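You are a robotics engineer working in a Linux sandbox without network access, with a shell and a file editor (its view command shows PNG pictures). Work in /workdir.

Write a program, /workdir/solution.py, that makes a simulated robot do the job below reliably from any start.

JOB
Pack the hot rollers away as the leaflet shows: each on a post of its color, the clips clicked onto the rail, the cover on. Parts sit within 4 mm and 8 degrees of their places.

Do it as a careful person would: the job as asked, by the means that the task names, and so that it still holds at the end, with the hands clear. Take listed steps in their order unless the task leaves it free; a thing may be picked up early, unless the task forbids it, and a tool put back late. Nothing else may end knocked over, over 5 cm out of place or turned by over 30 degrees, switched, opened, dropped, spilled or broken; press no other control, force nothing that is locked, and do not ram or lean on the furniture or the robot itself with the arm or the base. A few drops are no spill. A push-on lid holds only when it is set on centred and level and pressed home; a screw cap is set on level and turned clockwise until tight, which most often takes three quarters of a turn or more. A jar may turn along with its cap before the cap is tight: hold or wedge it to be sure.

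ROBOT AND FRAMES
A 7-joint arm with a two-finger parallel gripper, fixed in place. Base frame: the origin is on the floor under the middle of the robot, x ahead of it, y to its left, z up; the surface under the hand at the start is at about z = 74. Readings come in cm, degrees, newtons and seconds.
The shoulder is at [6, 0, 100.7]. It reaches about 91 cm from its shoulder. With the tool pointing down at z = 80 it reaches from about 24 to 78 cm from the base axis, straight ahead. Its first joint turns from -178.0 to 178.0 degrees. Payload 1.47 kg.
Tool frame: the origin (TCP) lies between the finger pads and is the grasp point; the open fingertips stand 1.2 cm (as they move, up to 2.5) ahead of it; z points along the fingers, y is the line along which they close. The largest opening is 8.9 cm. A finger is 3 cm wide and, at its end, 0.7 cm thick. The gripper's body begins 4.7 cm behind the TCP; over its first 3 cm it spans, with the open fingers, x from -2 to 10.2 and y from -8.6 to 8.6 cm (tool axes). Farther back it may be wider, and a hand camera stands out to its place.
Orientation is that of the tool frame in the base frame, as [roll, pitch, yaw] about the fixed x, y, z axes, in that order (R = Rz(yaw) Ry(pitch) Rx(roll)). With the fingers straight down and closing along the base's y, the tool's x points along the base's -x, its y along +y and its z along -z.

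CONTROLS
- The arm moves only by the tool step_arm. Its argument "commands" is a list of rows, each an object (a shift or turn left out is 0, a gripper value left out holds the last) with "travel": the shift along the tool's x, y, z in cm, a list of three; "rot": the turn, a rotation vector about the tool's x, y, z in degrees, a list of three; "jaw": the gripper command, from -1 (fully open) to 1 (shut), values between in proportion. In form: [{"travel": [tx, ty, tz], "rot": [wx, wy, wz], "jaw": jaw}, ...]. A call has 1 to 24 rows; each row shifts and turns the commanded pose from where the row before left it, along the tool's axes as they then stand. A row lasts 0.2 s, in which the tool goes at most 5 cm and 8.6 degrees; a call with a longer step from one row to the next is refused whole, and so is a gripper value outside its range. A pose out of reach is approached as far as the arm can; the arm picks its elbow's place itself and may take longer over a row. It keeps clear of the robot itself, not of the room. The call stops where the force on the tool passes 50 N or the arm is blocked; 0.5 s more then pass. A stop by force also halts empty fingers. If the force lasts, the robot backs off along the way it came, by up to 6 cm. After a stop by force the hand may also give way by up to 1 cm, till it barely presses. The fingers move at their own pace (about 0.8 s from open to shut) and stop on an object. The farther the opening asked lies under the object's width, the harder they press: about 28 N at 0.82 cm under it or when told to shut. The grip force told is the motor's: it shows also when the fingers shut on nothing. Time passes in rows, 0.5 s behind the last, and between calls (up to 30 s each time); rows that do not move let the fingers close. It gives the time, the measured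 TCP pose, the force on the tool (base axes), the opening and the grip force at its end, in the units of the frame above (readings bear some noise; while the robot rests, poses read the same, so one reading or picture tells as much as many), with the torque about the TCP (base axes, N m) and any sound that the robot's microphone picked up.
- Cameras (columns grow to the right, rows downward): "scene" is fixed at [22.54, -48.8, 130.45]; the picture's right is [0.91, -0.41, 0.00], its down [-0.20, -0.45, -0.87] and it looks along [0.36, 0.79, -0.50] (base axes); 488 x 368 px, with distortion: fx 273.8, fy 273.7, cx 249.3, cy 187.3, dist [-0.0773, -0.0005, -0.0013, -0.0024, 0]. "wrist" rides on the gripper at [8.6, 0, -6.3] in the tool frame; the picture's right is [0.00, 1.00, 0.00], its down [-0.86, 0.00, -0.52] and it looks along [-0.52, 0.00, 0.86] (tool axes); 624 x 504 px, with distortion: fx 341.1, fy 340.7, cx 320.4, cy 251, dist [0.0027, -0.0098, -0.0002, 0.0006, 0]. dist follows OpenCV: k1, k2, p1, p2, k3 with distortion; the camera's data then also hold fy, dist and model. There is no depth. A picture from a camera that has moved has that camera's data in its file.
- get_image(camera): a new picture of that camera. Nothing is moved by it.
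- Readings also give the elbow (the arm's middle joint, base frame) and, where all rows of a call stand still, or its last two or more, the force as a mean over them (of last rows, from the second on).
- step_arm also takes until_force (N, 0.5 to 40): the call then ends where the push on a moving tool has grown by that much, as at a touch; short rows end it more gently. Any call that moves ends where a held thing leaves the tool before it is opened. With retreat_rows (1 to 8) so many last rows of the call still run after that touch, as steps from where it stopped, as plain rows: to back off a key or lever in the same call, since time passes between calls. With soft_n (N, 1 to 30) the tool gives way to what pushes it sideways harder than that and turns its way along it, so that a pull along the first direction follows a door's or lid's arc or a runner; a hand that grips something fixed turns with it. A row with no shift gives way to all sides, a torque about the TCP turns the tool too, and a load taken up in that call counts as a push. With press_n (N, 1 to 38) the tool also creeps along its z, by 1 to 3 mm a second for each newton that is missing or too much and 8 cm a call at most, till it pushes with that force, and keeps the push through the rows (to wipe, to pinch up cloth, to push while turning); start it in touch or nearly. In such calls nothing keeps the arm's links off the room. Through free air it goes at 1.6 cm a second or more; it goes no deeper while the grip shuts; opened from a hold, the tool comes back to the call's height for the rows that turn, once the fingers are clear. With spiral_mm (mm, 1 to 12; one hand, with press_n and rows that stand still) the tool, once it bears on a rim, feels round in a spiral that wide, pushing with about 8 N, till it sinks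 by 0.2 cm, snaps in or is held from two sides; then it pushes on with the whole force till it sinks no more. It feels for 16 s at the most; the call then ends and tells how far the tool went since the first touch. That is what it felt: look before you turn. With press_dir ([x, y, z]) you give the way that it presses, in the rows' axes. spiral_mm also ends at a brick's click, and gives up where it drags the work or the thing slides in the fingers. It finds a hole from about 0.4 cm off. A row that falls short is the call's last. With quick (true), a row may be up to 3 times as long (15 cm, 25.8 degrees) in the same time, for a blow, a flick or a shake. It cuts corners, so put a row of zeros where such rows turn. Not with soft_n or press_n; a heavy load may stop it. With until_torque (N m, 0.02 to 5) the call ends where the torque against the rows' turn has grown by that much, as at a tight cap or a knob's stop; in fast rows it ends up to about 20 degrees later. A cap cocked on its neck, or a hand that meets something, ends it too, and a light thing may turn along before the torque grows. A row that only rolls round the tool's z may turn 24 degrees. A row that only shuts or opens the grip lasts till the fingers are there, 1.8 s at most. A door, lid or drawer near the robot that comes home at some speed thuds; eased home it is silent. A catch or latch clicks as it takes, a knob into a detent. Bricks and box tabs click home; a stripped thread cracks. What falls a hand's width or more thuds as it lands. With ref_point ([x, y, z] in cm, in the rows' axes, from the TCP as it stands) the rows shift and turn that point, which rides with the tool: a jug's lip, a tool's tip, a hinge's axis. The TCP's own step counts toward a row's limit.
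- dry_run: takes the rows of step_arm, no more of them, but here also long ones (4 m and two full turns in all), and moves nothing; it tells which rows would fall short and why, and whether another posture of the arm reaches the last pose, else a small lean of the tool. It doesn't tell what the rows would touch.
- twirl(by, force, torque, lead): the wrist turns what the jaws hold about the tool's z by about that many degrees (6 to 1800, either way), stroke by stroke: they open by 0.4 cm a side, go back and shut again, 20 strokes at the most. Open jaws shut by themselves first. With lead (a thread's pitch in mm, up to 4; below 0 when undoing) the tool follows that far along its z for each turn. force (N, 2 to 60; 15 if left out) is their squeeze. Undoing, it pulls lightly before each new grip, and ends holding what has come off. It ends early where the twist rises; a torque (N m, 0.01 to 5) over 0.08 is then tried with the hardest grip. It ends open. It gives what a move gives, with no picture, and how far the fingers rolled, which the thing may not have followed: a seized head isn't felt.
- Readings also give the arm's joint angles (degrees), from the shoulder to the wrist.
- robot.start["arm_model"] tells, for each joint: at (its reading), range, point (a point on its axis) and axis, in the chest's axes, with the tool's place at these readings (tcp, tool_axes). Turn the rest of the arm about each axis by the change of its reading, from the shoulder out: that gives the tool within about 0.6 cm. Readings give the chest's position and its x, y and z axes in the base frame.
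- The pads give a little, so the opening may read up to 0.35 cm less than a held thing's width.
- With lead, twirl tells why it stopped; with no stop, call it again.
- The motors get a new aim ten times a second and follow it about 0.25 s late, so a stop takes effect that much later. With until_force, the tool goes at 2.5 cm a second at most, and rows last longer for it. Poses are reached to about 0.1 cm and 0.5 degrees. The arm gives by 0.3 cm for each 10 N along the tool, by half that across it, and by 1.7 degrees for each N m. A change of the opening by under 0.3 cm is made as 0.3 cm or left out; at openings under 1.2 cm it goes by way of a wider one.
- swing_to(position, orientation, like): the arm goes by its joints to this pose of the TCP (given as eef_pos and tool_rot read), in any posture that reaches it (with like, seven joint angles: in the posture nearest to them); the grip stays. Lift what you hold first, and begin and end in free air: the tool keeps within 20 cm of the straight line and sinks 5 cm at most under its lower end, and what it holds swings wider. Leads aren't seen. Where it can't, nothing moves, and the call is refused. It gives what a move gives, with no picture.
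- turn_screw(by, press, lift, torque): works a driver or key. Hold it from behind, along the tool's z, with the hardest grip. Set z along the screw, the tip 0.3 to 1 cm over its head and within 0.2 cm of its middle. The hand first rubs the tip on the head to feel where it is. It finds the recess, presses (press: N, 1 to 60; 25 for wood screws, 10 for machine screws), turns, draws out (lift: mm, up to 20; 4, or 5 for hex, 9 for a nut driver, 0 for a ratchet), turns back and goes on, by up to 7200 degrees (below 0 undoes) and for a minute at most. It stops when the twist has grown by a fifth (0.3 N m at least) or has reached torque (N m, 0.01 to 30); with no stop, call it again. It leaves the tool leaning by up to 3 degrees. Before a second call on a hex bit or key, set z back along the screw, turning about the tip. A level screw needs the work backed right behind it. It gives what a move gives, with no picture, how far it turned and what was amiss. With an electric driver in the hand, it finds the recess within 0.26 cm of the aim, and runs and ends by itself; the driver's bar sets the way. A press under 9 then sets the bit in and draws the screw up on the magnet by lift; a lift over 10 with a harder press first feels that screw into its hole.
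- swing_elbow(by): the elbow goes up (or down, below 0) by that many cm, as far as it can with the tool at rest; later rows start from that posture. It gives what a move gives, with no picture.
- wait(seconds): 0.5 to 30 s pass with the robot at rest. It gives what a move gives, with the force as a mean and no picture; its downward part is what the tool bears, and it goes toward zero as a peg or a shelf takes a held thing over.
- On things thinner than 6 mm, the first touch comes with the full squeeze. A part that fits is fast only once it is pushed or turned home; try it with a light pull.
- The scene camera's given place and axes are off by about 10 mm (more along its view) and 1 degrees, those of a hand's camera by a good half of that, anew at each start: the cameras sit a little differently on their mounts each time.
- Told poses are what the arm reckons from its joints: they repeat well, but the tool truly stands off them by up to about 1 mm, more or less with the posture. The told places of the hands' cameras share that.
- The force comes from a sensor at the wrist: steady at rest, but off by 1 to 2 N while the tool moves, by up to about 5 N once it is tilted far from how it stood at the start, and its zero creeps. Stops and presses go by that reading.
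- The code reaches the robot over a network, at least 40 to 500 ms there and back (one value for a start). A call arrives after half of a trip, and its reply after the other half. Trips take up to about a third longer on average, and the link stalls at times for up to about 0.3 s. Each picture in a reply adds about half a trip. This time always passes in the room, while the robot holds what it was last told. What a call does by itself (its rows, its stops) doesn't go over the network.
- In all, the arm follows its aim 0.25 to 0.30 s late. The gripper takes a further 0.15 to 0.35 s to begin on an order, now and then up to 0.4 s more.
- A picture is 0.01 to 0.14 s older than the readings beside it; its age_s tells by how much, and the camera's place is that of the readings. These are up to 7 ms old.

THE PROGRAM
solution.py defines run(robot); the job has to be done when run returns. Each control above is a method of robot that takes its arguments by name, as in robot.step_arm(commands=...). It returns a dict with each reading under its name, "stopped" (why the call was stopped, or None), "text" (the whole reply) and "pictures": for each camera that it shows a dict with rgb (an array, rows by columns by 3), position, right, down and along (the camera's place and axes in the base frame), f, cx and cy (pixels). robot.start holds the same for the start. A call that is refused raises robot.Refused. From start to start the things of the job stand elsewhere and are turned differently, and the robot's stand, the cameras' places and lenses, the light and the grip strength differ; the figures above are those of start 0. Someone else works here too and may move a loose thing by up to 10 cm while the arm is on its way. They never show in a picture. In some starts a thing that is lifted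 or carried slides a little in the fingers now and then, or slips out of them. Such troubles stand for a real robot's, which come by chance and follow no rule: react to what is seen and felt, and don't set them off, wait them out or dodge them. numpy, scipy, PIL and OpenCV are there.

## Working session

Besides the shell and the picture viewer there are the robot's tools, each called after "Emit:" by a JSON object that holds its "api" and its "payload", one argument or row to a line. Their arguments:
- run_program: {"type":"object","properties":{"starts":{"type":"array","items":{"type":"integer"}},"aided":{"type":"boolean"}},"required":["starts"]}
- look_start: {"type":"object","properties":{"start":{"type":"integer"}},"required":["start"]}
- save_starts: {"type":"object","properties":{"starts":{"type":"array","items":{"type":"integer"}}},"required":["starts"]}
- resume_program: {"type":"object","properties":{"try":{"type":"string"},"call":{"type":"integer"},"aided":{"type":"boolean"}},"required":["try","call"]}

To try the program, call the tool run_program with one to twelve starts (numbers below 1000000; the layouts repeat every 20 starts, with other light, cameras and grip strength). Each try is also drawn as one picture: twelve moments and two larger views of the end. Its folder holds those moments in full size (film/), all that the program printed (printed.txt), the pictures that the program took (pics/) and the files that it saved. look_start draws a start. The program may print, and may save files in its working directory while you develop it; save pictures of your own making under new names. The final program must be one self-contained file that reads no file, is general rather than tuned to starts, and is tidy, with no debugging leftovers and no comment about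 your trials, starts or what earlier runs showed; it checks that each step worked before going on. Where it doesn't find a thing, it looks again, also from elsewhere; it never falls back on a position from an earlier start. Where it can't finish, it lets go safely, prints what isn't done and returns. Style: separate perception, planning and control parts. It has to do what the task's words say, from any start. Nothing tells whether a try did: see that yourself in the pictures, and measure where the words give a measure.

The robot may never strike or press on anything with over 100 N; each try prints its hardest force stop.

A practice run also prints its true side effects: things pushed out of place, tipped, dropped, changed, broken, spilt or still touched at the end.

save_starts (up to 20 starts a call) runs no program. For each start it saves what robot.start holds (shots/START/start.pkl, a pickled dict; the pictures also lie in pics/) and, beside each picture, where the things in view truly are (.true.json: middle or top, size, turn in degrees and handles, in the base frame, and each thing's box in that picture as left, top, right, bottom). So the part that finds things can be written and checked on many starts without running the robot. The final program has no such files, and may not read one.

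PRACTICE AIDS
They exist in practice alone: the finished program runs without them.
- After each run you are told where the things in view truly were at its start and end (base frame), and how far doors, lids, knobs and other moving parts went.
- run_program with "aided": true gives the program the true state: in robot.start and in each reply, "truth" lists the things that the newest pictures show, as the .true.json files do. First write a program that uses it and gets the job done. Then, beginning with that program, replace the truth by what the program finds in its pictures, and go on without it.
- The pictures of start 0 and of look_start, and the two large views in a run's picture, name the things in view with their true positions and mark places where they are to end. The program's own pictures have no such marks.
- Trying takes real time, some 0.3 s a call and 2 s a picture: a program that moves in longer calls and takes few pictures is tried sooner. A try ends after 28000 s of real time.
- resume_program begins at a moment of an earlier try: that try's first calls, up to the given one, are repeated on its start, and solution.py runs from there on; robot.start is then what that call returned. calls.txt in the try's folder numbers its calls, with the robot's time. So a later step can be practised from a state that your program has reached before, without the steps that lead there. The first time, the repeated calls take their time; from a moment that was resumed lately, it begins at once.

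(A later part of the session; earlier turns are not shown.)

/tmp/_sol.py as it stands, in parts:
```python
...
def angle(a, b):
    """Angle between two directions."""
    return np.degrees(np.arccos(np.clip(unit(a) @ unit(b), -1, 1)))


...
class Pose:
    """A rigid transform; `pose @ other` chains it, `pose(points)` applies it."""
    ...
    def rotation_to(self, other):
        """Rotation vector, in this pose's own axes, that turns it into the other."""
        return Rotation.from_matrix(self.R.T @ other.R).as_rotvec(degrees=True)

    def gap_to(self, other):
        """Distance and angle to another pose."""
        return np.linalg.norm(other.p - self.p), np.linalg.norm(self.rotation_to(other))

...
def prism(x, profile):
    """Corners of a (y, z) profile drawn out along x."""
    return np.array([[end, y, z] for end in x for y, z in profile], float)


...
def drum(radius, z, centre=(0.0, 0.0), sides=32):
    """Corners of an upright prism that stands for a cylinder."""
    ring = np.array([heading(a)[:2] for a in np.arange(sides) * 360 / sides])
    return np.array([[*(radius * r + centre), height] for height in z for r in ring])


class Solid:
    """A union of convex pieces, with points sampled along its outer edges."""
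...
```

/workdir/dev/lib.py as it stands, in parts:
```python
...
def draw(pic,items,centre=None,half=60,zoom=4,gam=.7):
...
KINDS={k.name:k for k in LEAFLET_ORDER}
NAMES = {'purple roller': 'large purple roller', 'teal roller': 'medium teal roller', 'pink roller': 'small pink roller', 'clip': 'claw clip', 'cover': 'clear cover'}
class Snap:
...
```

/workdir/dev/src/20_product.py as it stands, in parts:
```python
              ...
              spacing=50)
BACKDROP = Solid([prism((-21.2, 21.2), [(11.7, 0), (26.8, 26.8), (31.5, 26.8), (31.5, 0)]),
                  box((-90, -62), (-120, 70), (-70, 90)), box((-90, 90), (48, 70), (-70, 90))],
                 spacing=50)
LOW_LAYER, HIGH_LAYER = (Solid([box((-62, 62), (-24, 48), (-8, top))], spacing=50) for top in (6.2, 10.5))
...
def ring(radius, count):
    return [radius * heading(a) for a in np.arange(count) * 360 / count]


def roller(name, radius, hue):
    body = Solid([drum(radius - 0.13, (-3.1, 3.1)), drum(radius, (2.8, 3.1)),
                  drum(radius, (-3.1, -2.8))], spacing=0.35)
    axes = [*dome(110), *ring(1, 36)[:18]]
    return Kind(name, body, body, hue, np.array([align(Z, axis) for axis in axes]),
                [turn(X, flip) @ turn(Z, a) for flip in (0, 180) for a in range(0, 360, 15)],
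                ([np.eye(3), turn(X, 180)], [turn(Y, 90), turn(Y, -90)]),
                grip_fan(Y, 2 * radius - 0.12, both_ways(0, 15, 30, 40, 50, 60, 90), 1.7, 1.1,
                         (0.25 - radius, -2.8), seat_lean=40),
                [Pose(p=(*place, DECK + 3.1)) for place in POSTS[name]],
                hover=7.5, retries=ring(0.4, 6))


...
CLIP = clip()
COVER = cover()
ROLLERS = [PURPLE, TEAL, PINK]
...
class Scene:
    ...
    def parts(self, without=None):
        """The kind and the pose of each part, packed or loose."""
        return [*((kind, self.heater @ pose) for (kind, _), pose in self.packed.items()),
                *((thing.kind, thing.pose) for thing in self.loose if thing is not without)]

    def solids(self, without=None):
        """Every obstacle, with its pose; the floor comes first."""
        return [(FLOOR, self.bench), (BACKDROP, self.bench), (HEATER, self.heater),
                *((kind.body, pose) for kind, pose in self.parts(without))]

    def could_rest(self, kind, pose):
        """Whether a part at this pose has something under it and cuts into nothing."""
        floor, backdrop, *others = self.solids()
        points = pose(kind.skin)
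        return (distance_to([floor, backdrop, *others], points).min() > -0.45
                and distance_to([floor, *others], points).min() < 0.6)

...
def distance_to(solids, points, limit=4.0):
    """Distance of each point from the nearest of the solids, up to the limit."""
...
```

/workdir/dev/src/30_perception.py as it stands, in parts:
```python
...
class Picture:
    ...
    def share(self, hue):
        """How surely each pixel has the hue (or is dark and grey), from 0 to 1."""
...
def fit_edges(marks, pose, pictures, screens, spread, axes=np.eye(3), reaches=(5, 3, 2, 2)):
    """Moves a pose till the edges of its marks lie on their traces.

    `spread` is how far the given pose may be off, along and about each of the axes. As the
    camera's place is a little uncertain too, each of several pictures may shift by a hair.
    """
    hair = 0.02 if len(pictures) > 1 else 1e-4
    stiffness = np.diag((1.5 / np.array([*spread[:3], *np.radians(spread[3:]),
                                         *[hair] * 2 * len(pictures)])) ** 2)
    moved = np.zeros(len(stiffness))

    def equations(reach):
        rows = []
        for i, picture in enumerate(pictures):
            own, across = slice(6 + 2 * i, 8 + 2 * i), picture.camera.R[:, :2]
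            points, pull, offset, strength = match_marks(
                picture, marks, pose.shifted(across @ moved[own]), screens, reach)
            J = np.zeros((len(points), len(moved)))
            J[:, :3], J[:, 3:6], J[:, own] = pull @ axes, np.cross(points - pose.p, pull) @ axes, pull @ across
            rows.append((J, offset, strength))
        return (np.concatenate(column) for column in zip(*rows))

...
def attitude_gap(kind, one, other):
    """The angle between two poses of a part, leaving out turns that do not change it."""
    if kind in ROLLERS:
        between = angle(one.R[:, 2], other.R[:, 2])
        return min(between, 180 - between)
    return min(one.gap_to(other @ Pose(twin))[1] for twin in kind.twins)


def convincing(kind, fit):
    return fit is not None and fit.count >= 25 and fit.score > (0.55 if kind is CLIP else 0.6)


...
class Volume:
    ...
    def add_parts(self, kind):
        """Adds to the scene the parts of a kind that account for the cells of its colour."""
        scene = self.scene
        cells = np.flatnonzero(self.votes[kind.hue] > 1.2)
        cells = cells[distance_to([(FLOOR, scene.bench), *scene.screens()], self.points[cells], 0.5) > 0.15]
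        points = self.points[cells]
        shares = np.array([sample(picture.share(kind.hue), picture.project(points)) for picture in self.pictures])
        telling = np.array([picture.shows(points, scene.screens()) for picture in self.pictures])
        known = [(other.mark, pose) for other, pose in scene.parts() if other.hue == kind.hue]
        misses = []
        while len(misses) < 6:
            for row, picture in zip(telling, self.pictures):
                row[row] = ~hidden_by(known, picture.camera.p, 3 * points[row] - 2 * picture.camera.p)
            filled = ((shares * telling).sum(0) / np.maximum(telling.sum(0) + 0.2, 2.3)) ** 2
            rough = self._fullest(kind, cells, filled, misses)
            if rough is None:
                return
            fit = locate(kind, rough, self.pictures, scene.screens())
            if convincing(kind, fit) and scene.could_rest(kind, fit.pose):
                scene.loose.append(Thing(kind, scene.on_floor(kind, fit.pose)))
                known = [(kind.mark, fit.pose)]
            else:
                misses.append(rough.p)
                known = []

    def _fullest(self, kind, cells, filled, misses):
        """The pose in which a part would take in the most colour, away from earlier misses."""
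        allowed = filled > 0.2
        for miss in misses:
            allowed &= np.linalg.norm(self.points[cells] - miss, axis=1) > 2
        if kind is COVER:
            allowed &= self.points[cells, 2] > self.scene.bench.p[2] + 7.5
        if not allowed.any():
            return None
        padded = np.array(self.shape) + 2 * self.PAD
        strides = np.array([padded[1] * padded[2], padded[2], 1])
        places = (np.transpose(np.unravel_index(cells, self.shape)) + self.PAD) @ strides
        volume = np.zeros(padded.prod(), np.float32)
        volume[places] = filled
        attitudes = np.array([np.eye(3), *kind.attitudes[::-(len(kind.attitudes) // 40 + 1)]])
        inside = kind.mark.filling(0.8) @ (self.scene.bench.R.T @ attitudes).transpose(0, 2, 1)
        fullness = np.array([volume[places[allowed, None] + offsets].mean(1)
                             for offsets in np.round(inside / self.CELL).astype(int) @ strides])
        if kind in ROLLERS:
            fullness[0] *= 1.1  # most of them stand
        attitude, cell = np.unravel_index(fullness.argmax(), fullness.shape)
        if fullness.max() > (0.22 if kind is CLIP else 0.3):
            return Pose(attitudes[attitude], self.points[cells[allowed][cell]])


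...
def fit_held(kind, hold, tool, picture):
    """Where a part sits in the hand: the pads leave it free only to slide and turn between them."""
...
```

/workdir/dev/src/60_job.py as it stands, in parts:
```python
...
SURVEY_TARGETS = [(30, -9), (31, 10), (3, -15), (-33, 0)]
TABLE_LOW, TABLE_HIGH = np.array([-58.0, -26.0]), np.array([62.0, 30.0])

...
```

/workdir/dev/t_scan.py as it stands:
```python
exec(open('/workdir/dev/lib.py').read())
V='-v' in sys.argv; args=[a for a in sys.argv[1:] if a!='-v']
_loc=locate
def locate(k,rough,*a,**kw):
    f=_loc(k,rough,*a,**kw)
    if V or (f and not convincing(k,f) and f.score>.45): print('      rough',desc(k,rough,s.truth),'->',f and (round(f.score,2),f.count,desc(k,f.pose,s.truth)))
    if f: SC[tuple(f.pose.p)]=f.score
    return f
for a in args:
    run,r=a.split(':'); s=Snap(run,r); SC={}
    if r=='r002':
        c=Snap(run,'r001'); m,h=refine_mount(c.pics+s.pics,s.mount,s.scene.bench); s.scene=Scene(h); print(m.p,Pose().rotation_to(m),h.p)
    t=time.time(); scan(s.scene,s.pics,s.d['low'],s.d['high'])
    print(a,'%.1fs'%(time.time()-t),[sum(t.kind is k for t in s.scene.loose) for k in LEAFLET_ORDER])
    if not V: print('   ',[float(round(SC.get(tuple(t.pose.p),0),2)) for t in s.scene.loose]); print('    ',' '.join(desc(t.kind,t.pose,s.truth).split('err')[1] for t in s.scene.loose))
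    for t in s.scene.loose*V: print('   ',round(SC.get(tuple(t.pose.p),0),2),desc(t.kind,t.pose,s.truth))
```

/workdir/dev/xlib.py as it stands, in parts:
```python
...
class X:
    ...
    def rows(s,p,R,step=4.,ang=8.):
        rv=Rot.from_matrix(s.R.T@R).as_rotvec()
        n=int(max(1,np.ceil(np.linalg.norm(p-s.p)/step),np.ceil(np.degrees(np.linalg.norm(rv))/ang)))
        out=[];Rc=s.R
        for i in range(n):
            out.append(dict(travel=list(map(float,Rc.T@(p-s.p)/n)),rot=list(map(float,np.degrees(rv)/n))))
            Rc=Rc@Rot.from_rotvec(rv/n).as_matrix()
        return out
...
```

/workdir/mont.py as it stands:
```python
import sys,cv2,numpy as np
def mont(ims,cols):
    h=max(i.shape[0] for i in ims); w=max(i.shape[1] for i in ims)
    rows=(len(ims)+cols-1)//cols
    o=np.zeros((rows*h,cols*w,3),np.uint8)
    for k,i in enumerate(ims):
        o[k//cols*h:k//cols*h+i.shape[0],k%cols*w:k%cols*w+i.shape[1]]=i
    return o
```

View /workdir/v/a.png

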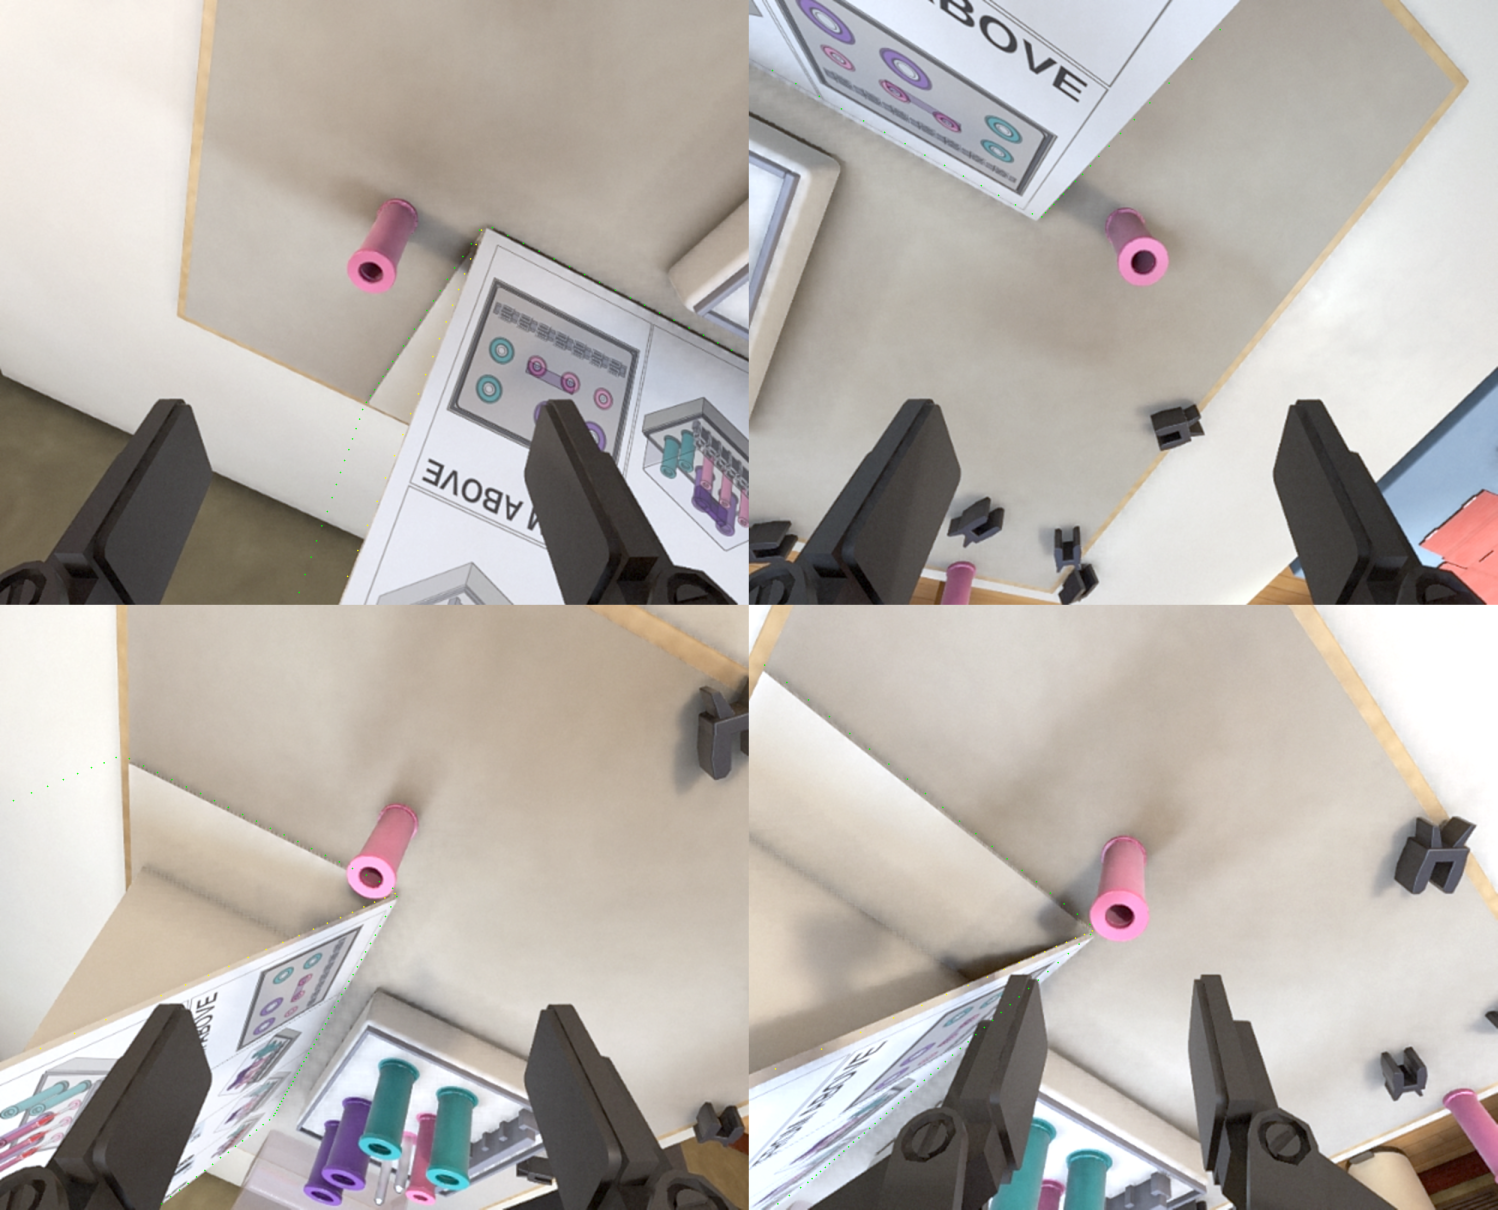

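```bash
cd /workdir; python - <<'EOF'
p='dev/src/20_product.py'; s=open(p).read()
s=s.replace('''    body = Solid([drum(radius - 0.13, (-3.1, 3.1)), drum(radius, (2.8, 3.1)),
                  drum(radius, (-3.1, -2.8))], spacing=0.35)
''','''    flange = np.vstack([drum(radius - 0.04, (2.74, 3.1)), drum(radius + 0.02, (2.82, 3.0))])
    body = Solid([drum(radius - 0.15, (-3.05, 3.05)), flange, flange * [1, 1, -1]], spacing=0.35)
''')
s=s.replace('''(31.5, 26.8), (31.5, 0)]),
''','''(31.5, 26.8), (31.5, 0)]),
                  prism((-22.4, 22.4), [(14.8, 8), (26, 28), (31.5, 28), (31.5, 8)]),
''')
open(p,'w').write(s)
p='dev/src/30_perception.py'; s=open(p).read()
s=s.replace('''        misses = []
        while len(misses) < 6:
''','''        misses = []
        for _ in range(len(kind.seats) + 12):
''')
s=s.replace('''            if convincing(kind, fit) and scene.could_rest(kind, fit.pose):
''','''            if convincing(kind, fit) and scene.has_room_for(kind, fit.pose):
''')
open(p,'w').write(s)
p='dev/src/20_product.py'; s=open(p).read()
s=s.replace('''    def could_rest(self, kind, pose):''','''    def has_room_for(self, kind, pose):''')
s=s.replace('''        return (distance_to([floor, backdrop, *others], points).min() > -0.45
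''','''        return (all(np.linalg.norm(other.p - pose.p) > 1.4 for _, other in self.parts())
                and distance_to([floor, backdrop, *others], points).min() > -0.45
''')
open(p,'w').write(s)
EOF
python dev/t_scan.py -v 010_start2:r002 | grep -v "rough \(cover\|purple\|teal\|pink\)" | cut -c1-200; cat > /tmp/a.py <<'EOF'
exec(open('/workdir/dev/lib.py').read())
s=Snap('010_start2','r002'); row=[]
for i in (3,4,5,7):
    p=s.pics[i]
    row+= [draw(p,[],zoom=1),cv2.cvtColor((255*p.share(None)).astype(np.uint8),cv2.COLOR_GRAY2BGR)]
cv2.imwrite('/workdir/v/a.png',cv2.resize(mont(row,4),None,fx=.7,fy=.7,interpolation=cv2.INTER_AREA))
EOF
python /tmp/a.py
```

```text
[ 0.54  0.04 -0.29] [ 0.94 -0.23  0.02] [ 43.99 -18.99  74.91]
      rough clip [18.45 -2.06 76.76] tilt0 err[-10.25  13.64   0.96] T90 -> (np.float64(0.26), 690, 'clip [18.58 -2.42 77.41] tilt116 err[-10.12  13.28   1.61] T90')
      rough clip [18.44  1.94 76.76] tilt0 err[-10.26  17.64   0.96] T90 -> (np.float64(0.29), 651, 'clip [18.15  1.98 76.99] tilt89 err[-10.55  17.68   1.19] T90')
      rough clip [18.94 -0.05 77.76] tilt89 err[-9.76 15.65  1.96] T90 -> (np.float64(0.26), 624, 'clip [17.95 -0.17 76.83] tilt99 err[-10.75  15.53   1.03] T90')
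      rough clip [18.43  5.44 76.76] tilt118 err[-10.27  21.14   0.96] T90 -> (np.float64(0.28), 677, 'clip [18.52  4.4  77.31] tilt94 err[-10.18  20.1    1.51] T90')
      rough clip [ 27.   -22.03  75.76] tilt90 err[-0.3   0.07 -0.04] T90 -> (np.float64(0.79), 659, 'clip [ 27.24 -22.12  75.78] tilt90 err[-0.06 -0.02 -0.02] T90')
      rough clip [18.44 -0.06 75.76] tilt118 err[-10.26  15.64  -0.04] T90 -> (np.float64(0.27), 608, 'clip [17.27  0.67 73.97] tilt119 err[-11.43  16.37  -1.83] T90')
      rough clip [18.95 -2.55 78.76] tilt90 err[-9.75 13.15  2.96] T90 -> (np.float64(0.24), 612, 'clip [18.57 -2.92 78.77] tilt92 err[-10.13  12.78   2.97] T90')
      rough clip [18.93  3.45 78.26] tilt89 err[-9.77 19.15  2.46] T90 -> (np.float64(0.3), 678, 'clip [18.32  2.57 77.09] tilt98 err[-10.38  18.27   1.29] T90')
      rough clip [ 32.06 -46.52  75.76] tilt90 err[-0.04  0.48 -0.04] T90 -> (np.float64(0.75), 723, 'clip [ 32.07 -46.99  75.79] tilt89 err[-0.03  0.01 -0.01] T90')
      rough clip [ 26.59 -59.03  75.26] tilt75 err[-0.01  0.17 -0.04] T92 -> (np.float64(0.77), 653, 'clip [ 26.51 -59.3   75.15] tilt89 err[-0.09 -0.1  -0.15] T92')
      rough clip [ 47.09 -55.98  75.76] tilt90 err[-0.01  0.22 -0.04] T90 -> (np.float64(0.75), 724, 'clip [ 47.01 -56.16  75.75] tilt90 err[-0.09  0.04 -0.05] T90')
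      rough clip [ 28.48 -15.53  75.76] tilt90 err[-0.22  0.17 -0.04] T90 -> (np.float64(0.82), 717, 'clip [ 28.61 -15.71  75.75] tilt90 err[-0.09 -0.01 -0.05] T90')
      rough clip [18.42  7.44 76.26] tilt0 err[-10.28  23.14   0.46] T90 -> (np.float64(0.31), 611, 'clip [18.99  8.21 75.26] tilt97 err[-9.71 23.91 -0.54] T90')
      rough clip [18.46 -6.56 76.26] tilt46 err[-10.24   9.14   0.46] T90 -> (np.float64(0.32), 529, 'clip [18.27 -7.2  77.18] tilt77 err[-10.43   8.5    1.38] T90')
      rough clip [18.45 -4.06 75.76] tilt118 err[-10.25  11.64  -0.04] T90 -> (np.float64(0.28), 602, 'clip [17.09 -3.08 73.81] tilt114 err[-11.61  12.62  -1.99] T90')
      rough clip [18.93  3.45 75.26] tilt90 err[-9.77 19.15 -0.54] T90 -> (np.float64(0.25), 602, 'clip [18.94  4.5  75.42] tilt87 err[-9.76 20.2  -0.38] T90')
      rough clip [18.42  6.94 78.26] tilt118 err[-10.28  22.64   2.46] T90 -> (np.float64(0.29), 677, 'clip [18.41  5.6  77.19] tilt106 err[-10.29  21.3    1.39] T90')
      rough clip [18.95 -2.05 74.76] tilt90 err[-9.75 13.65 -1.04] T90 -> (np.float64(0.23), 670, 'clip [17.1  -1.85 73.77] tilt84 err[-11.6   13.85  -2.03] T90')
      rough clip [20.45 -3.55 79.76] tilt131 err[-8.25 12.15  3.96] T90 -> (np.float64(0.23), 489, 'clip [19.61 -3.46 79.61] tilt94 err[-9.09 12.24  3.81] T90')
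010_start2:r002 18.8s [2, 2, 3, 5, 1]
    0 cover [44.21 14.85 79.85] tilt0 err[-0.09 -0.05  0.05] T0
    0 purple [ 50.53 -48.27  78.01] tilt0 err[-0.07  0.03  0.01] T0
    0 purple [ 53.93 -56.25  78.02] tilt1 err[-0.07  0.05  0.02] T0
    0 teal r [ 45.13 -40.69  78.01] tilt0 err[-0.07  0.01  0.01] T0
    0.93 teal r [ 37.35 -41.9   78.02] tilt0 err[-0.05  0.    0.02] T0
    0.99 pink r [ 30.15 -30.89  78.05] tilt0 err[-0.05  0.01  0.05] T0
    0.98 pink r [ 25.07 -48.6   78.03] tilt0 err[-0.03  0.    0.03] T0
    0 pink r [ 57.83 -44.68  78.01] tilt0 err[-0.07  0.02  0.01] T0
    0 clip [ 27.24 -22.12  75.81] tilt90 err[-0.06 -0.02  0.01] T90
    0 clip [ 32.07 -46.99  75.83] tilt89 err[-0.03  0.01  0.03] T90
    0 clip [ 26.51 -59.3   75.31] tilt89 err[-0.09 -0.1   0.01] T92
    0 clip [ 47.01 -56.16  75.81] tilt90 err[-0.09  0.04  0.01] T90
    0 clip [ 28.61 -15.71  75.85] tilt90 err[-0.09 -0.01  0.05] T90
```

View /workdir/v/a.png

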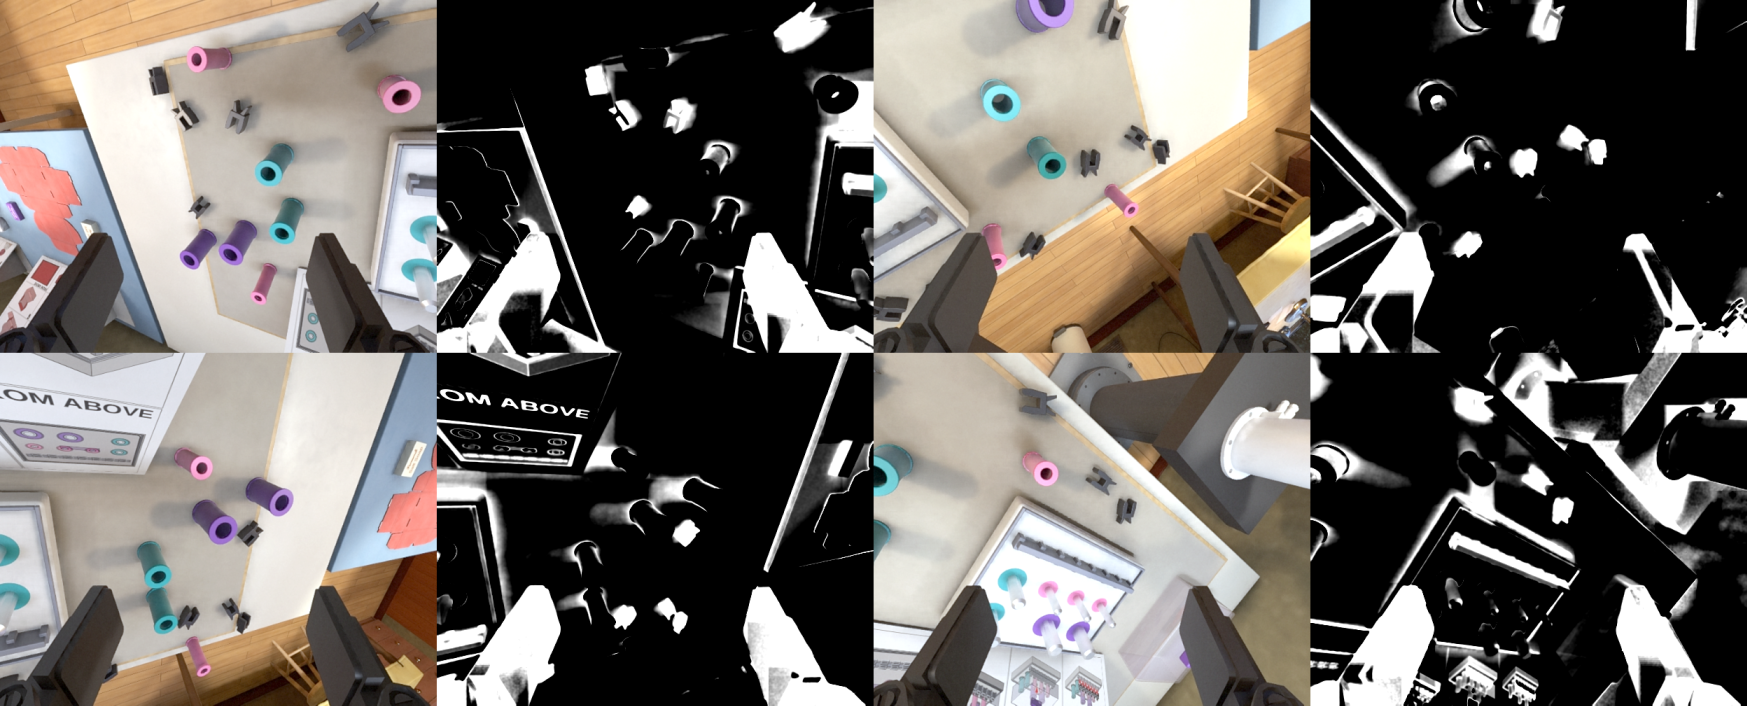

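```bash
cd /workdir; python - <<'EOF'
p='dev/src/30_perception.py'; s=open(p).read()
s=s.replace('''        misses = []
        for _ in range(len(kind.seats) + 12):
''','''        floor, _, *others = scene.solids()
        if kind is COVER:
            allowed = np.abs(points[:, 2] - scene.bench.p[2] - 8.3) < 1.1
        else:
            allowed = distance_to([floor, *others], points, 5) < kind.body.high[2] + 0.5
        for _ in range(len(kind.seats) + 8):
''')
s=s.replace("rough = self._fullest(kind, cells, filled, misses)","rough = self._fullest(kind, cells, filled, allowed & (filled > 0.2))")
s=s.replace('''                misses.append(rough.p)
                known = []
''','''                known = []
            allowed &= np.linalg.norm(points - (known[0][1] if known else rough).p, axis=1) > 1.8
''')
a=s.index("    def _fullest"); b=s.index("        if not allowed.any():")
s=s[:a]+'''    def _fullest(self, kind, cells, filled, allowed):
        """The pose, about one of the allowed cells, in which a part would take in the most colour."""
'''+s[b:]
s=s.replace('''        if kind in ROLLERS:
            fullness[0] *= 1.1  # most of them stand
''','''        if kind is CLIP:  # a dark patch that is much larger than a clip is something else
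            around = np.round(np.array(ring(3, 12)) / self.CELL).astype(int) @ strides
            fullness -= 0.8 * np.median(volume[places[allowed, None] + around], axis=1)
''')
# growth nuisance
s=s.replace('''    `spread` is how far the given pose may be off, along and about each of the axes. As the
    camera's place is a little uncertain too, each of several pictures may shift by a hair.
    """
    hair = 0.02 if len(pictures) > 1 else 1e-4
    stiffness = np.diag((1.5 / np.array([*spread[:3], *np.radians(spread[3:]),
                                         *[hair] * 2 * len(pictures)])) ** 2)
''','''    `spread` is how far the given pose may be off, along and about each of the axes. As the
    camera's place is a little uncertain too, each of several pictures may shift by a hair.
    Light and blur swell or shrink a coloured outline, so its size is given some freedom.
    """
    hair = 0.02 if len(pictures) > 1 else 1e-4
    swell = 1e-4 if marks[0][0] is None else 1.5
    stiffness = np.diag((1.5 / np.array([*spread[:3], *np.radians(spread[3:]),
                                         *[hair] * 2 * len(pictures), swell])) ** 2)
''')
s=s.replace('''            J = np.zeros((len(points), len(moved)))
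''','''            J = np.zeros((len(points), len(moved)))
            J[:, -1] = 1
''')
s=s.replace("            rows.append((J, offset, strength))","            rows.append((J, offset - moved[-1], strength))")
open(p,'w').write(s)
p='dev/src/60_job.py'; s=open(p).read()
s=s.replace("np.array([-58.0, -26.0])","np.array([-58.0, -24.0])")
open(p,'w').write(s)
EOF
sed -i 's/if f: SC\[tuple(f.pose.p)\]=f.score/if f: SC[tuple(f.pose.p[:2])]=f.score/; s/SC.get(tuple(t.pose.p),0)/SC.get(tuple(t.pose.p[:2]),0)/g' dev/t_scan.py
python dev/t_scan.py 010_start2:r002 009_start0:r002  > /tmp/o1 & python dev/t_scan.py  009_start10:r002 009_start12:r002 > /tmp/o2; wait; cat /tmp/o1 /tmp/o2 | cut -c1-330
cat > dev/t_held.py <<'EOF'
exec(open('/workdir/dev/lib.py').read())
for run in sys.argv[1:]:
    fs=sorted(glob.glob('/workdir/runs/%s/d/r*'%run)); prev=None; off=0
    for f in fs:
        tag=f.split('_')[-1][:-4]; r=os.path.basename(f)[:4]
        if tag=='held':
            s=Snap(run,r); k=KINDS[s.d['kind']]; first=prev=='pick'
            if first: hold=Pose(*s.d['hold'])
            p=s.pics[0]; ft=fit_held(k,hold,s.tool,p)
            c=[t for t in p.truth if t['name']==NAMES[k.name]]
            def e(h):
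                w=s.tool@h; q=w((0,0,-3.65)) if k is COVER else w.p; t=min(c,key=lambda t:np.linalg.norm(q-t['centre']))
                return '%s %2.0f/%d'%(s.tool.R.T@(q-t['centre']),angle(w.R[:,2],Z),t['tilt'])
            if first or ft.pose.gap_to(hold)[0]>.1: print(r,k.name[:5],'F' if first else ' ','prior',e(hold),' fit',e(ft.pose),'%.2f'%ft.score,'moved',ft.pose.p-hold.p,(hold.R@hold.rotation_to(ft.pose)).round(1))
            hold=ft.pose
        prev=tag
EOF
python dev/t_held.py 010_start17 010_start2
```

```text
[ 0.54  0.04 -0.29] [ 0.94 -0.23  0.02] [ 43.99 -18.99  74.91]
010_start2:r002 25.5s [2, 2, 3, 7, 1]
    [0.87, 0.91, 0.97, 0.95, 0.93, 0.98, 0.99, 0.99, 0.75, 0.75, 0.82, 0.77, 0.79, 0.69, 0.79]
     [-0.09 -0.05  0.05] T0 [-0.07  0.03  0.01] T0 [-0.07  0.05  0.02] T0 [-0.07  0.    0.01] T0 [-0.06  0.01  0.02] T0 [-0.02  0.01  0.04] T0 [-0.04  0.01  0.06] T0 [-0.07  0.03  0.01] T0 [-0.03  0.01  0.03] T90 [-0.09  0.04  0.01] T90 [-0.09 -0.01  0.05] T90 [-0.09 -0.1   0.01] T92 [-0.06 -0.02  0.01] T90 [-0.01 -0.01  0.02] T
[ 0.12 -0.3  -0.16] [ 0.12 -0.5  -0.36] [54.14 35.94 74.99]
      rough clip [65.65 24.95 80.34] tilt122 err[ 3.95 20.05  4.54] T90 -> (np.float64(0.49), 672, 'clip [66.15 23.89 79.84] tilt91 err[ 4.45 18.99  4.04] T90')
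009_start0:r002 21.5s [2, 2, 3, 7, 1]
    [0.91, 0.98, 0.98, 0.94, 0.91, 0.98, 0.98, 0.98, 0.78, 0.79, 0.77, 0.66, 0.72, 0.77, 0.73]
     [ 0.1  -0.13  0.11] T0 [ 0.05 -0.06  0.1 ] T0 [ 0.04 -0.1   0.09] T0 [ 0.05 -0.09  0.1 ] T0 [ 0.01 -0.13  0.23] T90 [ 0.05 -0.09  0.09] T0 [ 0.06 -0.06  0.09] T0 [ 0.08 -0.05  0.09] T0 [ 0.05 -0.01  0.11] T90 [ 0.02 -0.12  0.02] T93 [ 0.06 -0.06  0.13] T90 [ 0.06 -0.    0.04] T119 [ 0.04 -0.06  0.1 ] T90 [0.04 0.01 0.17] T7
[ 0.35 -0.27  0.14] [ 0.03 -0.15 -0.16] [19.69 63.72 74.91]
      rough pink r [17.92 64.07 79.26] tilt88 err[ 1.72 24.97  1.26] T0 -> (np.float64(0.56), 102, 'pink r [18.89 63.5  78.09] tilt87 err[-18.21  15.8    0.09] T0')
      rough clip [30.99 68.   76.76] tilt147 err[-7.21 14.5   0.96] T90 -> (np.float64(0.46), 254, 'clip [30.51 67.26 77.23] tilt166 err[-7.69 13.76  1.43] T90')
      rough clip [32.41 66.6  76.76] tilt147 err[-5.79 13.1   0.96] T90 -> (np.float64(0.48), 257, 'clip [32.77 65.04 77.13] tilt161 err[-5.43 11.54  1.33] T90')
009_start10:r002 25.9s [2, 2, 3, 7, 1]
    [0.9, 0.94, 0.97, 0.95, 0.9, 0.98, 0.98, 0.99, 0.81, 0.82, 0.82, 0.83, 0.79, 0.8, 0.81]
     [-0.01 -0.08  0.17] T0 [-0.12  0.08  0.01] T0 [-0.14  0.08  0.02] T0 [-0.07  0.11  0.02] T0 [-0.1   0.04  0.02] T0 [-0.14  0.09  0.01] T0 [-0.19  0.04  0.01] T0 [-0.11  0.07  0.01] T0 [-0.1   0.16  0.05] T90 [-0.09  0.11  0.04] T90 [-0.14  0.15  0.04] T90 [-0.09  0.06  0.04] T90 [-0.17  0.09  0.02] T90 [-0.15  0.12  0.04] T
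[-0.36 -0.05 -0.72] [ 0.76 -0.8  -0.41] [53.97 46.06 74.9 ]
      rough clip [64.49 37.59 76.75] tilt118 err[15.59 17.09  0.95] T90 -> (np.float64(0.46), 281, 'clip [63.8  37.33 77.96] tilt110 err[14.9  16.83  2.16] T90')
009_start12:r002 20.7s [2, 2, 3, 7, 1]
    [0.98, 0.98, 0.94, 0.96, 0.96, 0.98, 0.97, 0.98, 0.77, 0.78, 0.73, 0.82, 0.83, 0.81, 0.76]
     [-0.14  0.04  0.06] T0 [-0.06  0.05  0.01] T0 [-0.07  0.09  0.01] T0 [-0.07  0.04  0.  ] T0 [-0.06  0.07  0.  ] T0 [-0.04  0.06  0.  ] T0 [-0.03  0.07  0.01] T0 [-0.06  0.07  0.  ] T0 [-0.03  0.06  0.03] T90 [-0.04  0.04  0.03] T90 [-0.04  0.05  0.03] T94 [-0.06  0.07  0.02] T90 [-0.07  0.04  0.04] T90 [-0.09 -0.02  0.03] T
r006 purpl F prior [-0.    0.02  0.01]  0/0  fit [-0.23  0.01  0.1 ]  3/0 0.69 moved [-0.23 -0.    0.09] [-0.3  2.9  0.1]
r011 purpl F prior [-0.03 -0.07 -0.02]  0/0  fit [-0.11 -0.12  0.1 ]  2/0 0.78 moved [-0.08 -0.05  0.12] [-0.5  1.9  0. ]
r016 teal  F prior [ 0.12 -0.02 -0.1 ]  0/0  fit [ 0.02 -0.01  0.03]  3/0 0.70 moved [-0.1   0.01  0.13] [-0.4  2.6 -0. ]
r022 teal  F prior [-0.15  0.07 -0.08]  0/1  fit [-0.43  0.04  0.15]  4/1 0.72 moved [-0.27 -0.03  0.23] [-0.5  3.7  0.1]
r027 pink  F prior [-0.08 -0.07 -0.06]  0/0  fit [-0.25 -0.12  0.17]  4/0 0.68 moved [-0.17 -0.05  0.23] [-0.5  3.8 -0. ]
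r028 pink    prior [-0.21 -0.07  0.21]  1/3  fit [-0.31 -0.07  0.27]  1/3 0.68 moved [-0.1   0.    0.06] [ 0.1  0.3 -0.1]
r029 pink    prior [-0.22 -0.08  0.22]  1/6  fit [-0.37 -0.1   0.25]  1/6 0.71 moved [-0.15 -0.02  0.03] [-0.4 -1.9  0. ]
r030 pink    prior [-0.37 -0.16  0.36]  2/6  fit [-0.49 -0.14  0.39]  1/6 0.70 moved [-0.13  0.02  0.03] [ 0.2 -2.8 -0. ]
r038 pink  F prior [-0.04  0.02 -0.04]  0/0  fit [-0.21  0.03  0.16]  4/0 0.74 moved [-0.17  0.01  0.19] [-0.3  3.6 -0.1]
r039 pink    prior [-0.12 -0.01  0.16]  1/3  fit [-0.23 -0.01  0.24]  2/3 0.73 moved [-0.11  0.    0.08] [-0.2  1.1 -0. ]
r040 pink    prior [-0.19  0.01  0.3 ]  1/7  fit [-0.35  0.01  0.34]  2/7 0.74 moved [-0.17  0.    0.04] [ 0.1 -2.5 -0.1]
r053 pink  F prior [-0.04 -0.08  0.01]  0/180  fit [ 0.07 -0.01 -0.01]  1/180 0.77 moved [ 0.11  0.07 -0.02] [-0.4 -0.4  0.5]
r054 pink    prior [ 0.02  0.   -0.03]  0/179  fit [-0.04 -0.08 -0.05]  1/179 0.72 moved [-0.06 -0.09 -0.02] [ 0.7 -0.1 -0.5]
r059 clip F prior [-0.06 -0.06  0.07]  0/1  fit [-0.05 -0.04  0.11]  1/1 0.56 moved [0.01 0.02 0.04] [-0.2  0.3  1.1]
r063 clip F prior [ 0.16  0.05 -0.02]  0/0  fit [-0.09  0.08  0.  ]  1/0 0.64 moved [-0.25  0.03  0.02] [-0.2  1.2 -0.3]
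r068 clip F prior [ 0.07 -0.04  0.02] 103/103  fit [ 0.16  0.01 -0.02] 103/103 0.74 moved [ 0.08  0.05 -0.03] [ 0.4 -0.9 -0.7]
r072 clip F prior [-0.14 -0.04  0.02]  0/0  fit [-0.02 -0.06  0.09]  1/0 0.57 moved [ 0.12 -0.02  0.07] [0.8 0.5 0.9]
r076 clip F prior [ 0.01 -0.01 -0.07]  0/1  fit [-0.04  0.01 -0.01]  1/1 0.62 moved [-0.05  0.02  0.07] [ 0.2  1.1 -0.2]
r081 clip F prior [ 0.04 -0.03 -0.1 ] 90/90  fit [-0.02 -0.09 -0.05] 91/90 0.62 moved [-0.06 -0.06  0.05] [-0.4  1.5  0.5]
r085 clip F prior [ 0.03 -0.06 -0.11]  0/1  fit [ 0.06 -0.07  0.07]  0/1 0.60 moved [ 0.03 -0.01  0.18] [ 0.5 -0.1  0.5]
r089 clip F prior [-0.04 -0.    0.02]  0/1  fit [-0.07  0.02 -0.06]  1/1 0.61 moved [-0.03  0.02 -0.07] [0.6 0.9 0.2]
r094 clip F prior [ 0.03 -0.06 -0.11]  9/9  fit [-0.01 -0.1  -0.02]  4/9 0.73 moved [-0.04 -0.04  0.09] [ 0.3 -4.7  0.4]
r099 clip F prior [-0.01  0.01 -0.  ]  0/1  fit [ 0.    0.01 -0.07]  1/1 0.59 moved [ 0.01  0.01 -0.07] [1.1 0.  1.1]
r104 clip F prior [-0.07  0.03  0.02]  9/9  fit [0.04 0.03 0.03]  8/9 0.70 moved [0.11 0.   0.01] [0.5 0.7 0.4]
r108 clip F prior [0.18 0.04 0.02]  0/1  fit [-0.06  0.06  0.06]  0/1 0.60 moved [-0.24  0.02  0.04] [0.  0.5 0.5]
r113 clip F prior [-0.   -0.08 -0.  ]  0/1  fit [-0.02 -0.08  0.12]  1/1 0.59 moved [-0.02 -0.    0.12] [ 0.7  0.4 -0.1]
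r117 clip F prior [0.03 0.04 0.08]  0/0  fit [ 0.02  0.06 -0.02]  0/0 0.60 moved [-0.01  0.02 -0.1 ] [ 0.4 -0.1  0.6]
r122 clip F prior [-0.05  0.08 -0.06]  0/0  fit [0.06 0.11 0.01]  1/0 0.71 moved [0.11 0.03 0.07] [0.1 0.5 0.2]
r126 clip F prior [-0.08 -0.04  0.02]  0/0  fit [ 0.05 -0.08 -0.03]  1/0 0.68 moved [ 0.14 -0.04 -0.05] [ 0.2 -0.8 -0. ]
r145 cover F prior [-0.05  0.01 -0.03]  0/0  fit [ 0.25 -0.06 -0.07]  1/0 0.84 moved [ 0.24 -0.07 -0.04] [ 0.1  0.9 -0.1]
r006 purpl F prior [ 0.03  0.07 -0.04]  0/0  fit [-0.09 -0.03  0.14]  2/0 0.67 moved [-0.12 -0.1   0.17] [-0.6  2.2  0.1]
r011 purpl F prior [ 0.16  0.02 -0.07]  0/0  fit [-0.01  0.07  0.01]  3/0 0.64 moved [-0.17  0.04  0.08] [-1.2  2.4  0.3]
r024 purpl F prior [0.02 0.01 0.02]  0/1  fit [-0.27 -0.07  0.27]  4/1 0.51 moved [-0.29 -0.08  0.25] [-0.5  3.7  0. ]
r025 purpl   prior [-0.27 -0.1   0.23]  1/3  fit [-0.37 -0.08  0.3 ]  1/3 0.52 moved [-0.09  0.02  0.07] [0.  0.2 0. ]
r031 teal  F prior [0.04 0.   0.01]  0/0  fit [-0.12  0.05  0.12]  3/0 0.63 moved [-0.15  0.04  0.11] [0.3 2.9 0. ]
r032 teal    prior [-0.09  0.    0.08]  0/3  fit [ 0.13  0.02 -0.09]  5/3 0.61 moved [ 0.22  0.02 -0.17] [ 0.8 -5.   0. ]
r042 teal  F prior [-0.01 -0.01 -0.02]  0/0  fit [-0.01 -0.06  0.01]  1/0 0.56 moved [-0.   -0.05  0.03] [ 0.1 -0.9 -0.1]
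r047 pink  F prior [ 0.05 -0.05  0.  ]  0/0  fit [-0.47 -0.04  0.45]  5/0 0.64 moved [-0.52  0.01  0.45] [ 0.1  5.5 -0. ]
r055 pink  F prior [ 0.03 -0.02  0.  ]  0/0  fit [-0.27 -0.07  0.31]  4/0 0.65 moved [-0.29 -0.05  0.3 ] [-0.2  3.5 -0. ]
r063 pink  F prior [ 0.01 -0.02  0.  ]  0/0  fit [ 0.11 -0.07 -0.05]  1/0 0.77 moved [ 0.09 -0.04 -0.05] [ 0.4 -0.6  0.1]
r068 clip F prior [ 0.05  0.08 -0.04] 90/91  fit [-0.11  0.08  0.04] 92/91 0.67 moved [-0.16 -0.    0.08] [-0.3  2.   0.3]
r075 clip F prior [ 0.03  0.03 -0.02]  0/2  fit [ 0.06 -0.01  0.05]  2/2 0.62 moved [ 0.04 -0.04  0.07] [0.9 0.6 2. ]
r079 clip F prior [ 0.01 -0.03  0.03]  0/0  fit [-0.05  0.01  0.05]  1/0 0.70 moved [-0.06  0.04  0.03] [ 0.3 -0.7  0.6]
r087 clip F prior [-0.    0.03 -0.42] 91/91  fit [-0.06  0.06 -0.06] 87/91 0.33 moved [-0.06  0.03  0.37] [-0.6 -3.8  5. ]
r092 clip F prior [ 0.01 -0.02 -0.1 ]  0/1  fit [ 0.12 -0.04 -0.02]  1/1 0.69 moved [ 0.11 -0.02  0.08] [0.7 0.4 0.9]
r096 clip F prior [-0.04  0.01 -0.  ]  0/0  fit [ 0.   -0.08  0.02]  0/0 0.59 moved [ 0.04 -0.09  0.03] [-0.   0.6 -0. ]
r101 clip F prior [-0.01 -0.03 -0.01] 90/90  fit [ 0.02 -0.04  0.08] 91/90 0.65 moved [ 0.03 -0.01  0.09] [-0.4  0.9  0.5]
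r107 clip F prior [ 0.04  0.05 -0.12]  0/1  fit [-0.05  0.02  0.04]  0/1 0.66 moved [-0.09 -0.03  0.16] [-0.2 -0.1  0.2]
r111 clip F prior [-0.08  0.    0.03]  0/0  fit [-0.07 -0.07  0.03]  1/0 0.65 moved [ 0.02 -0.07  0.  ] [0.2 0.7 0. ]
```

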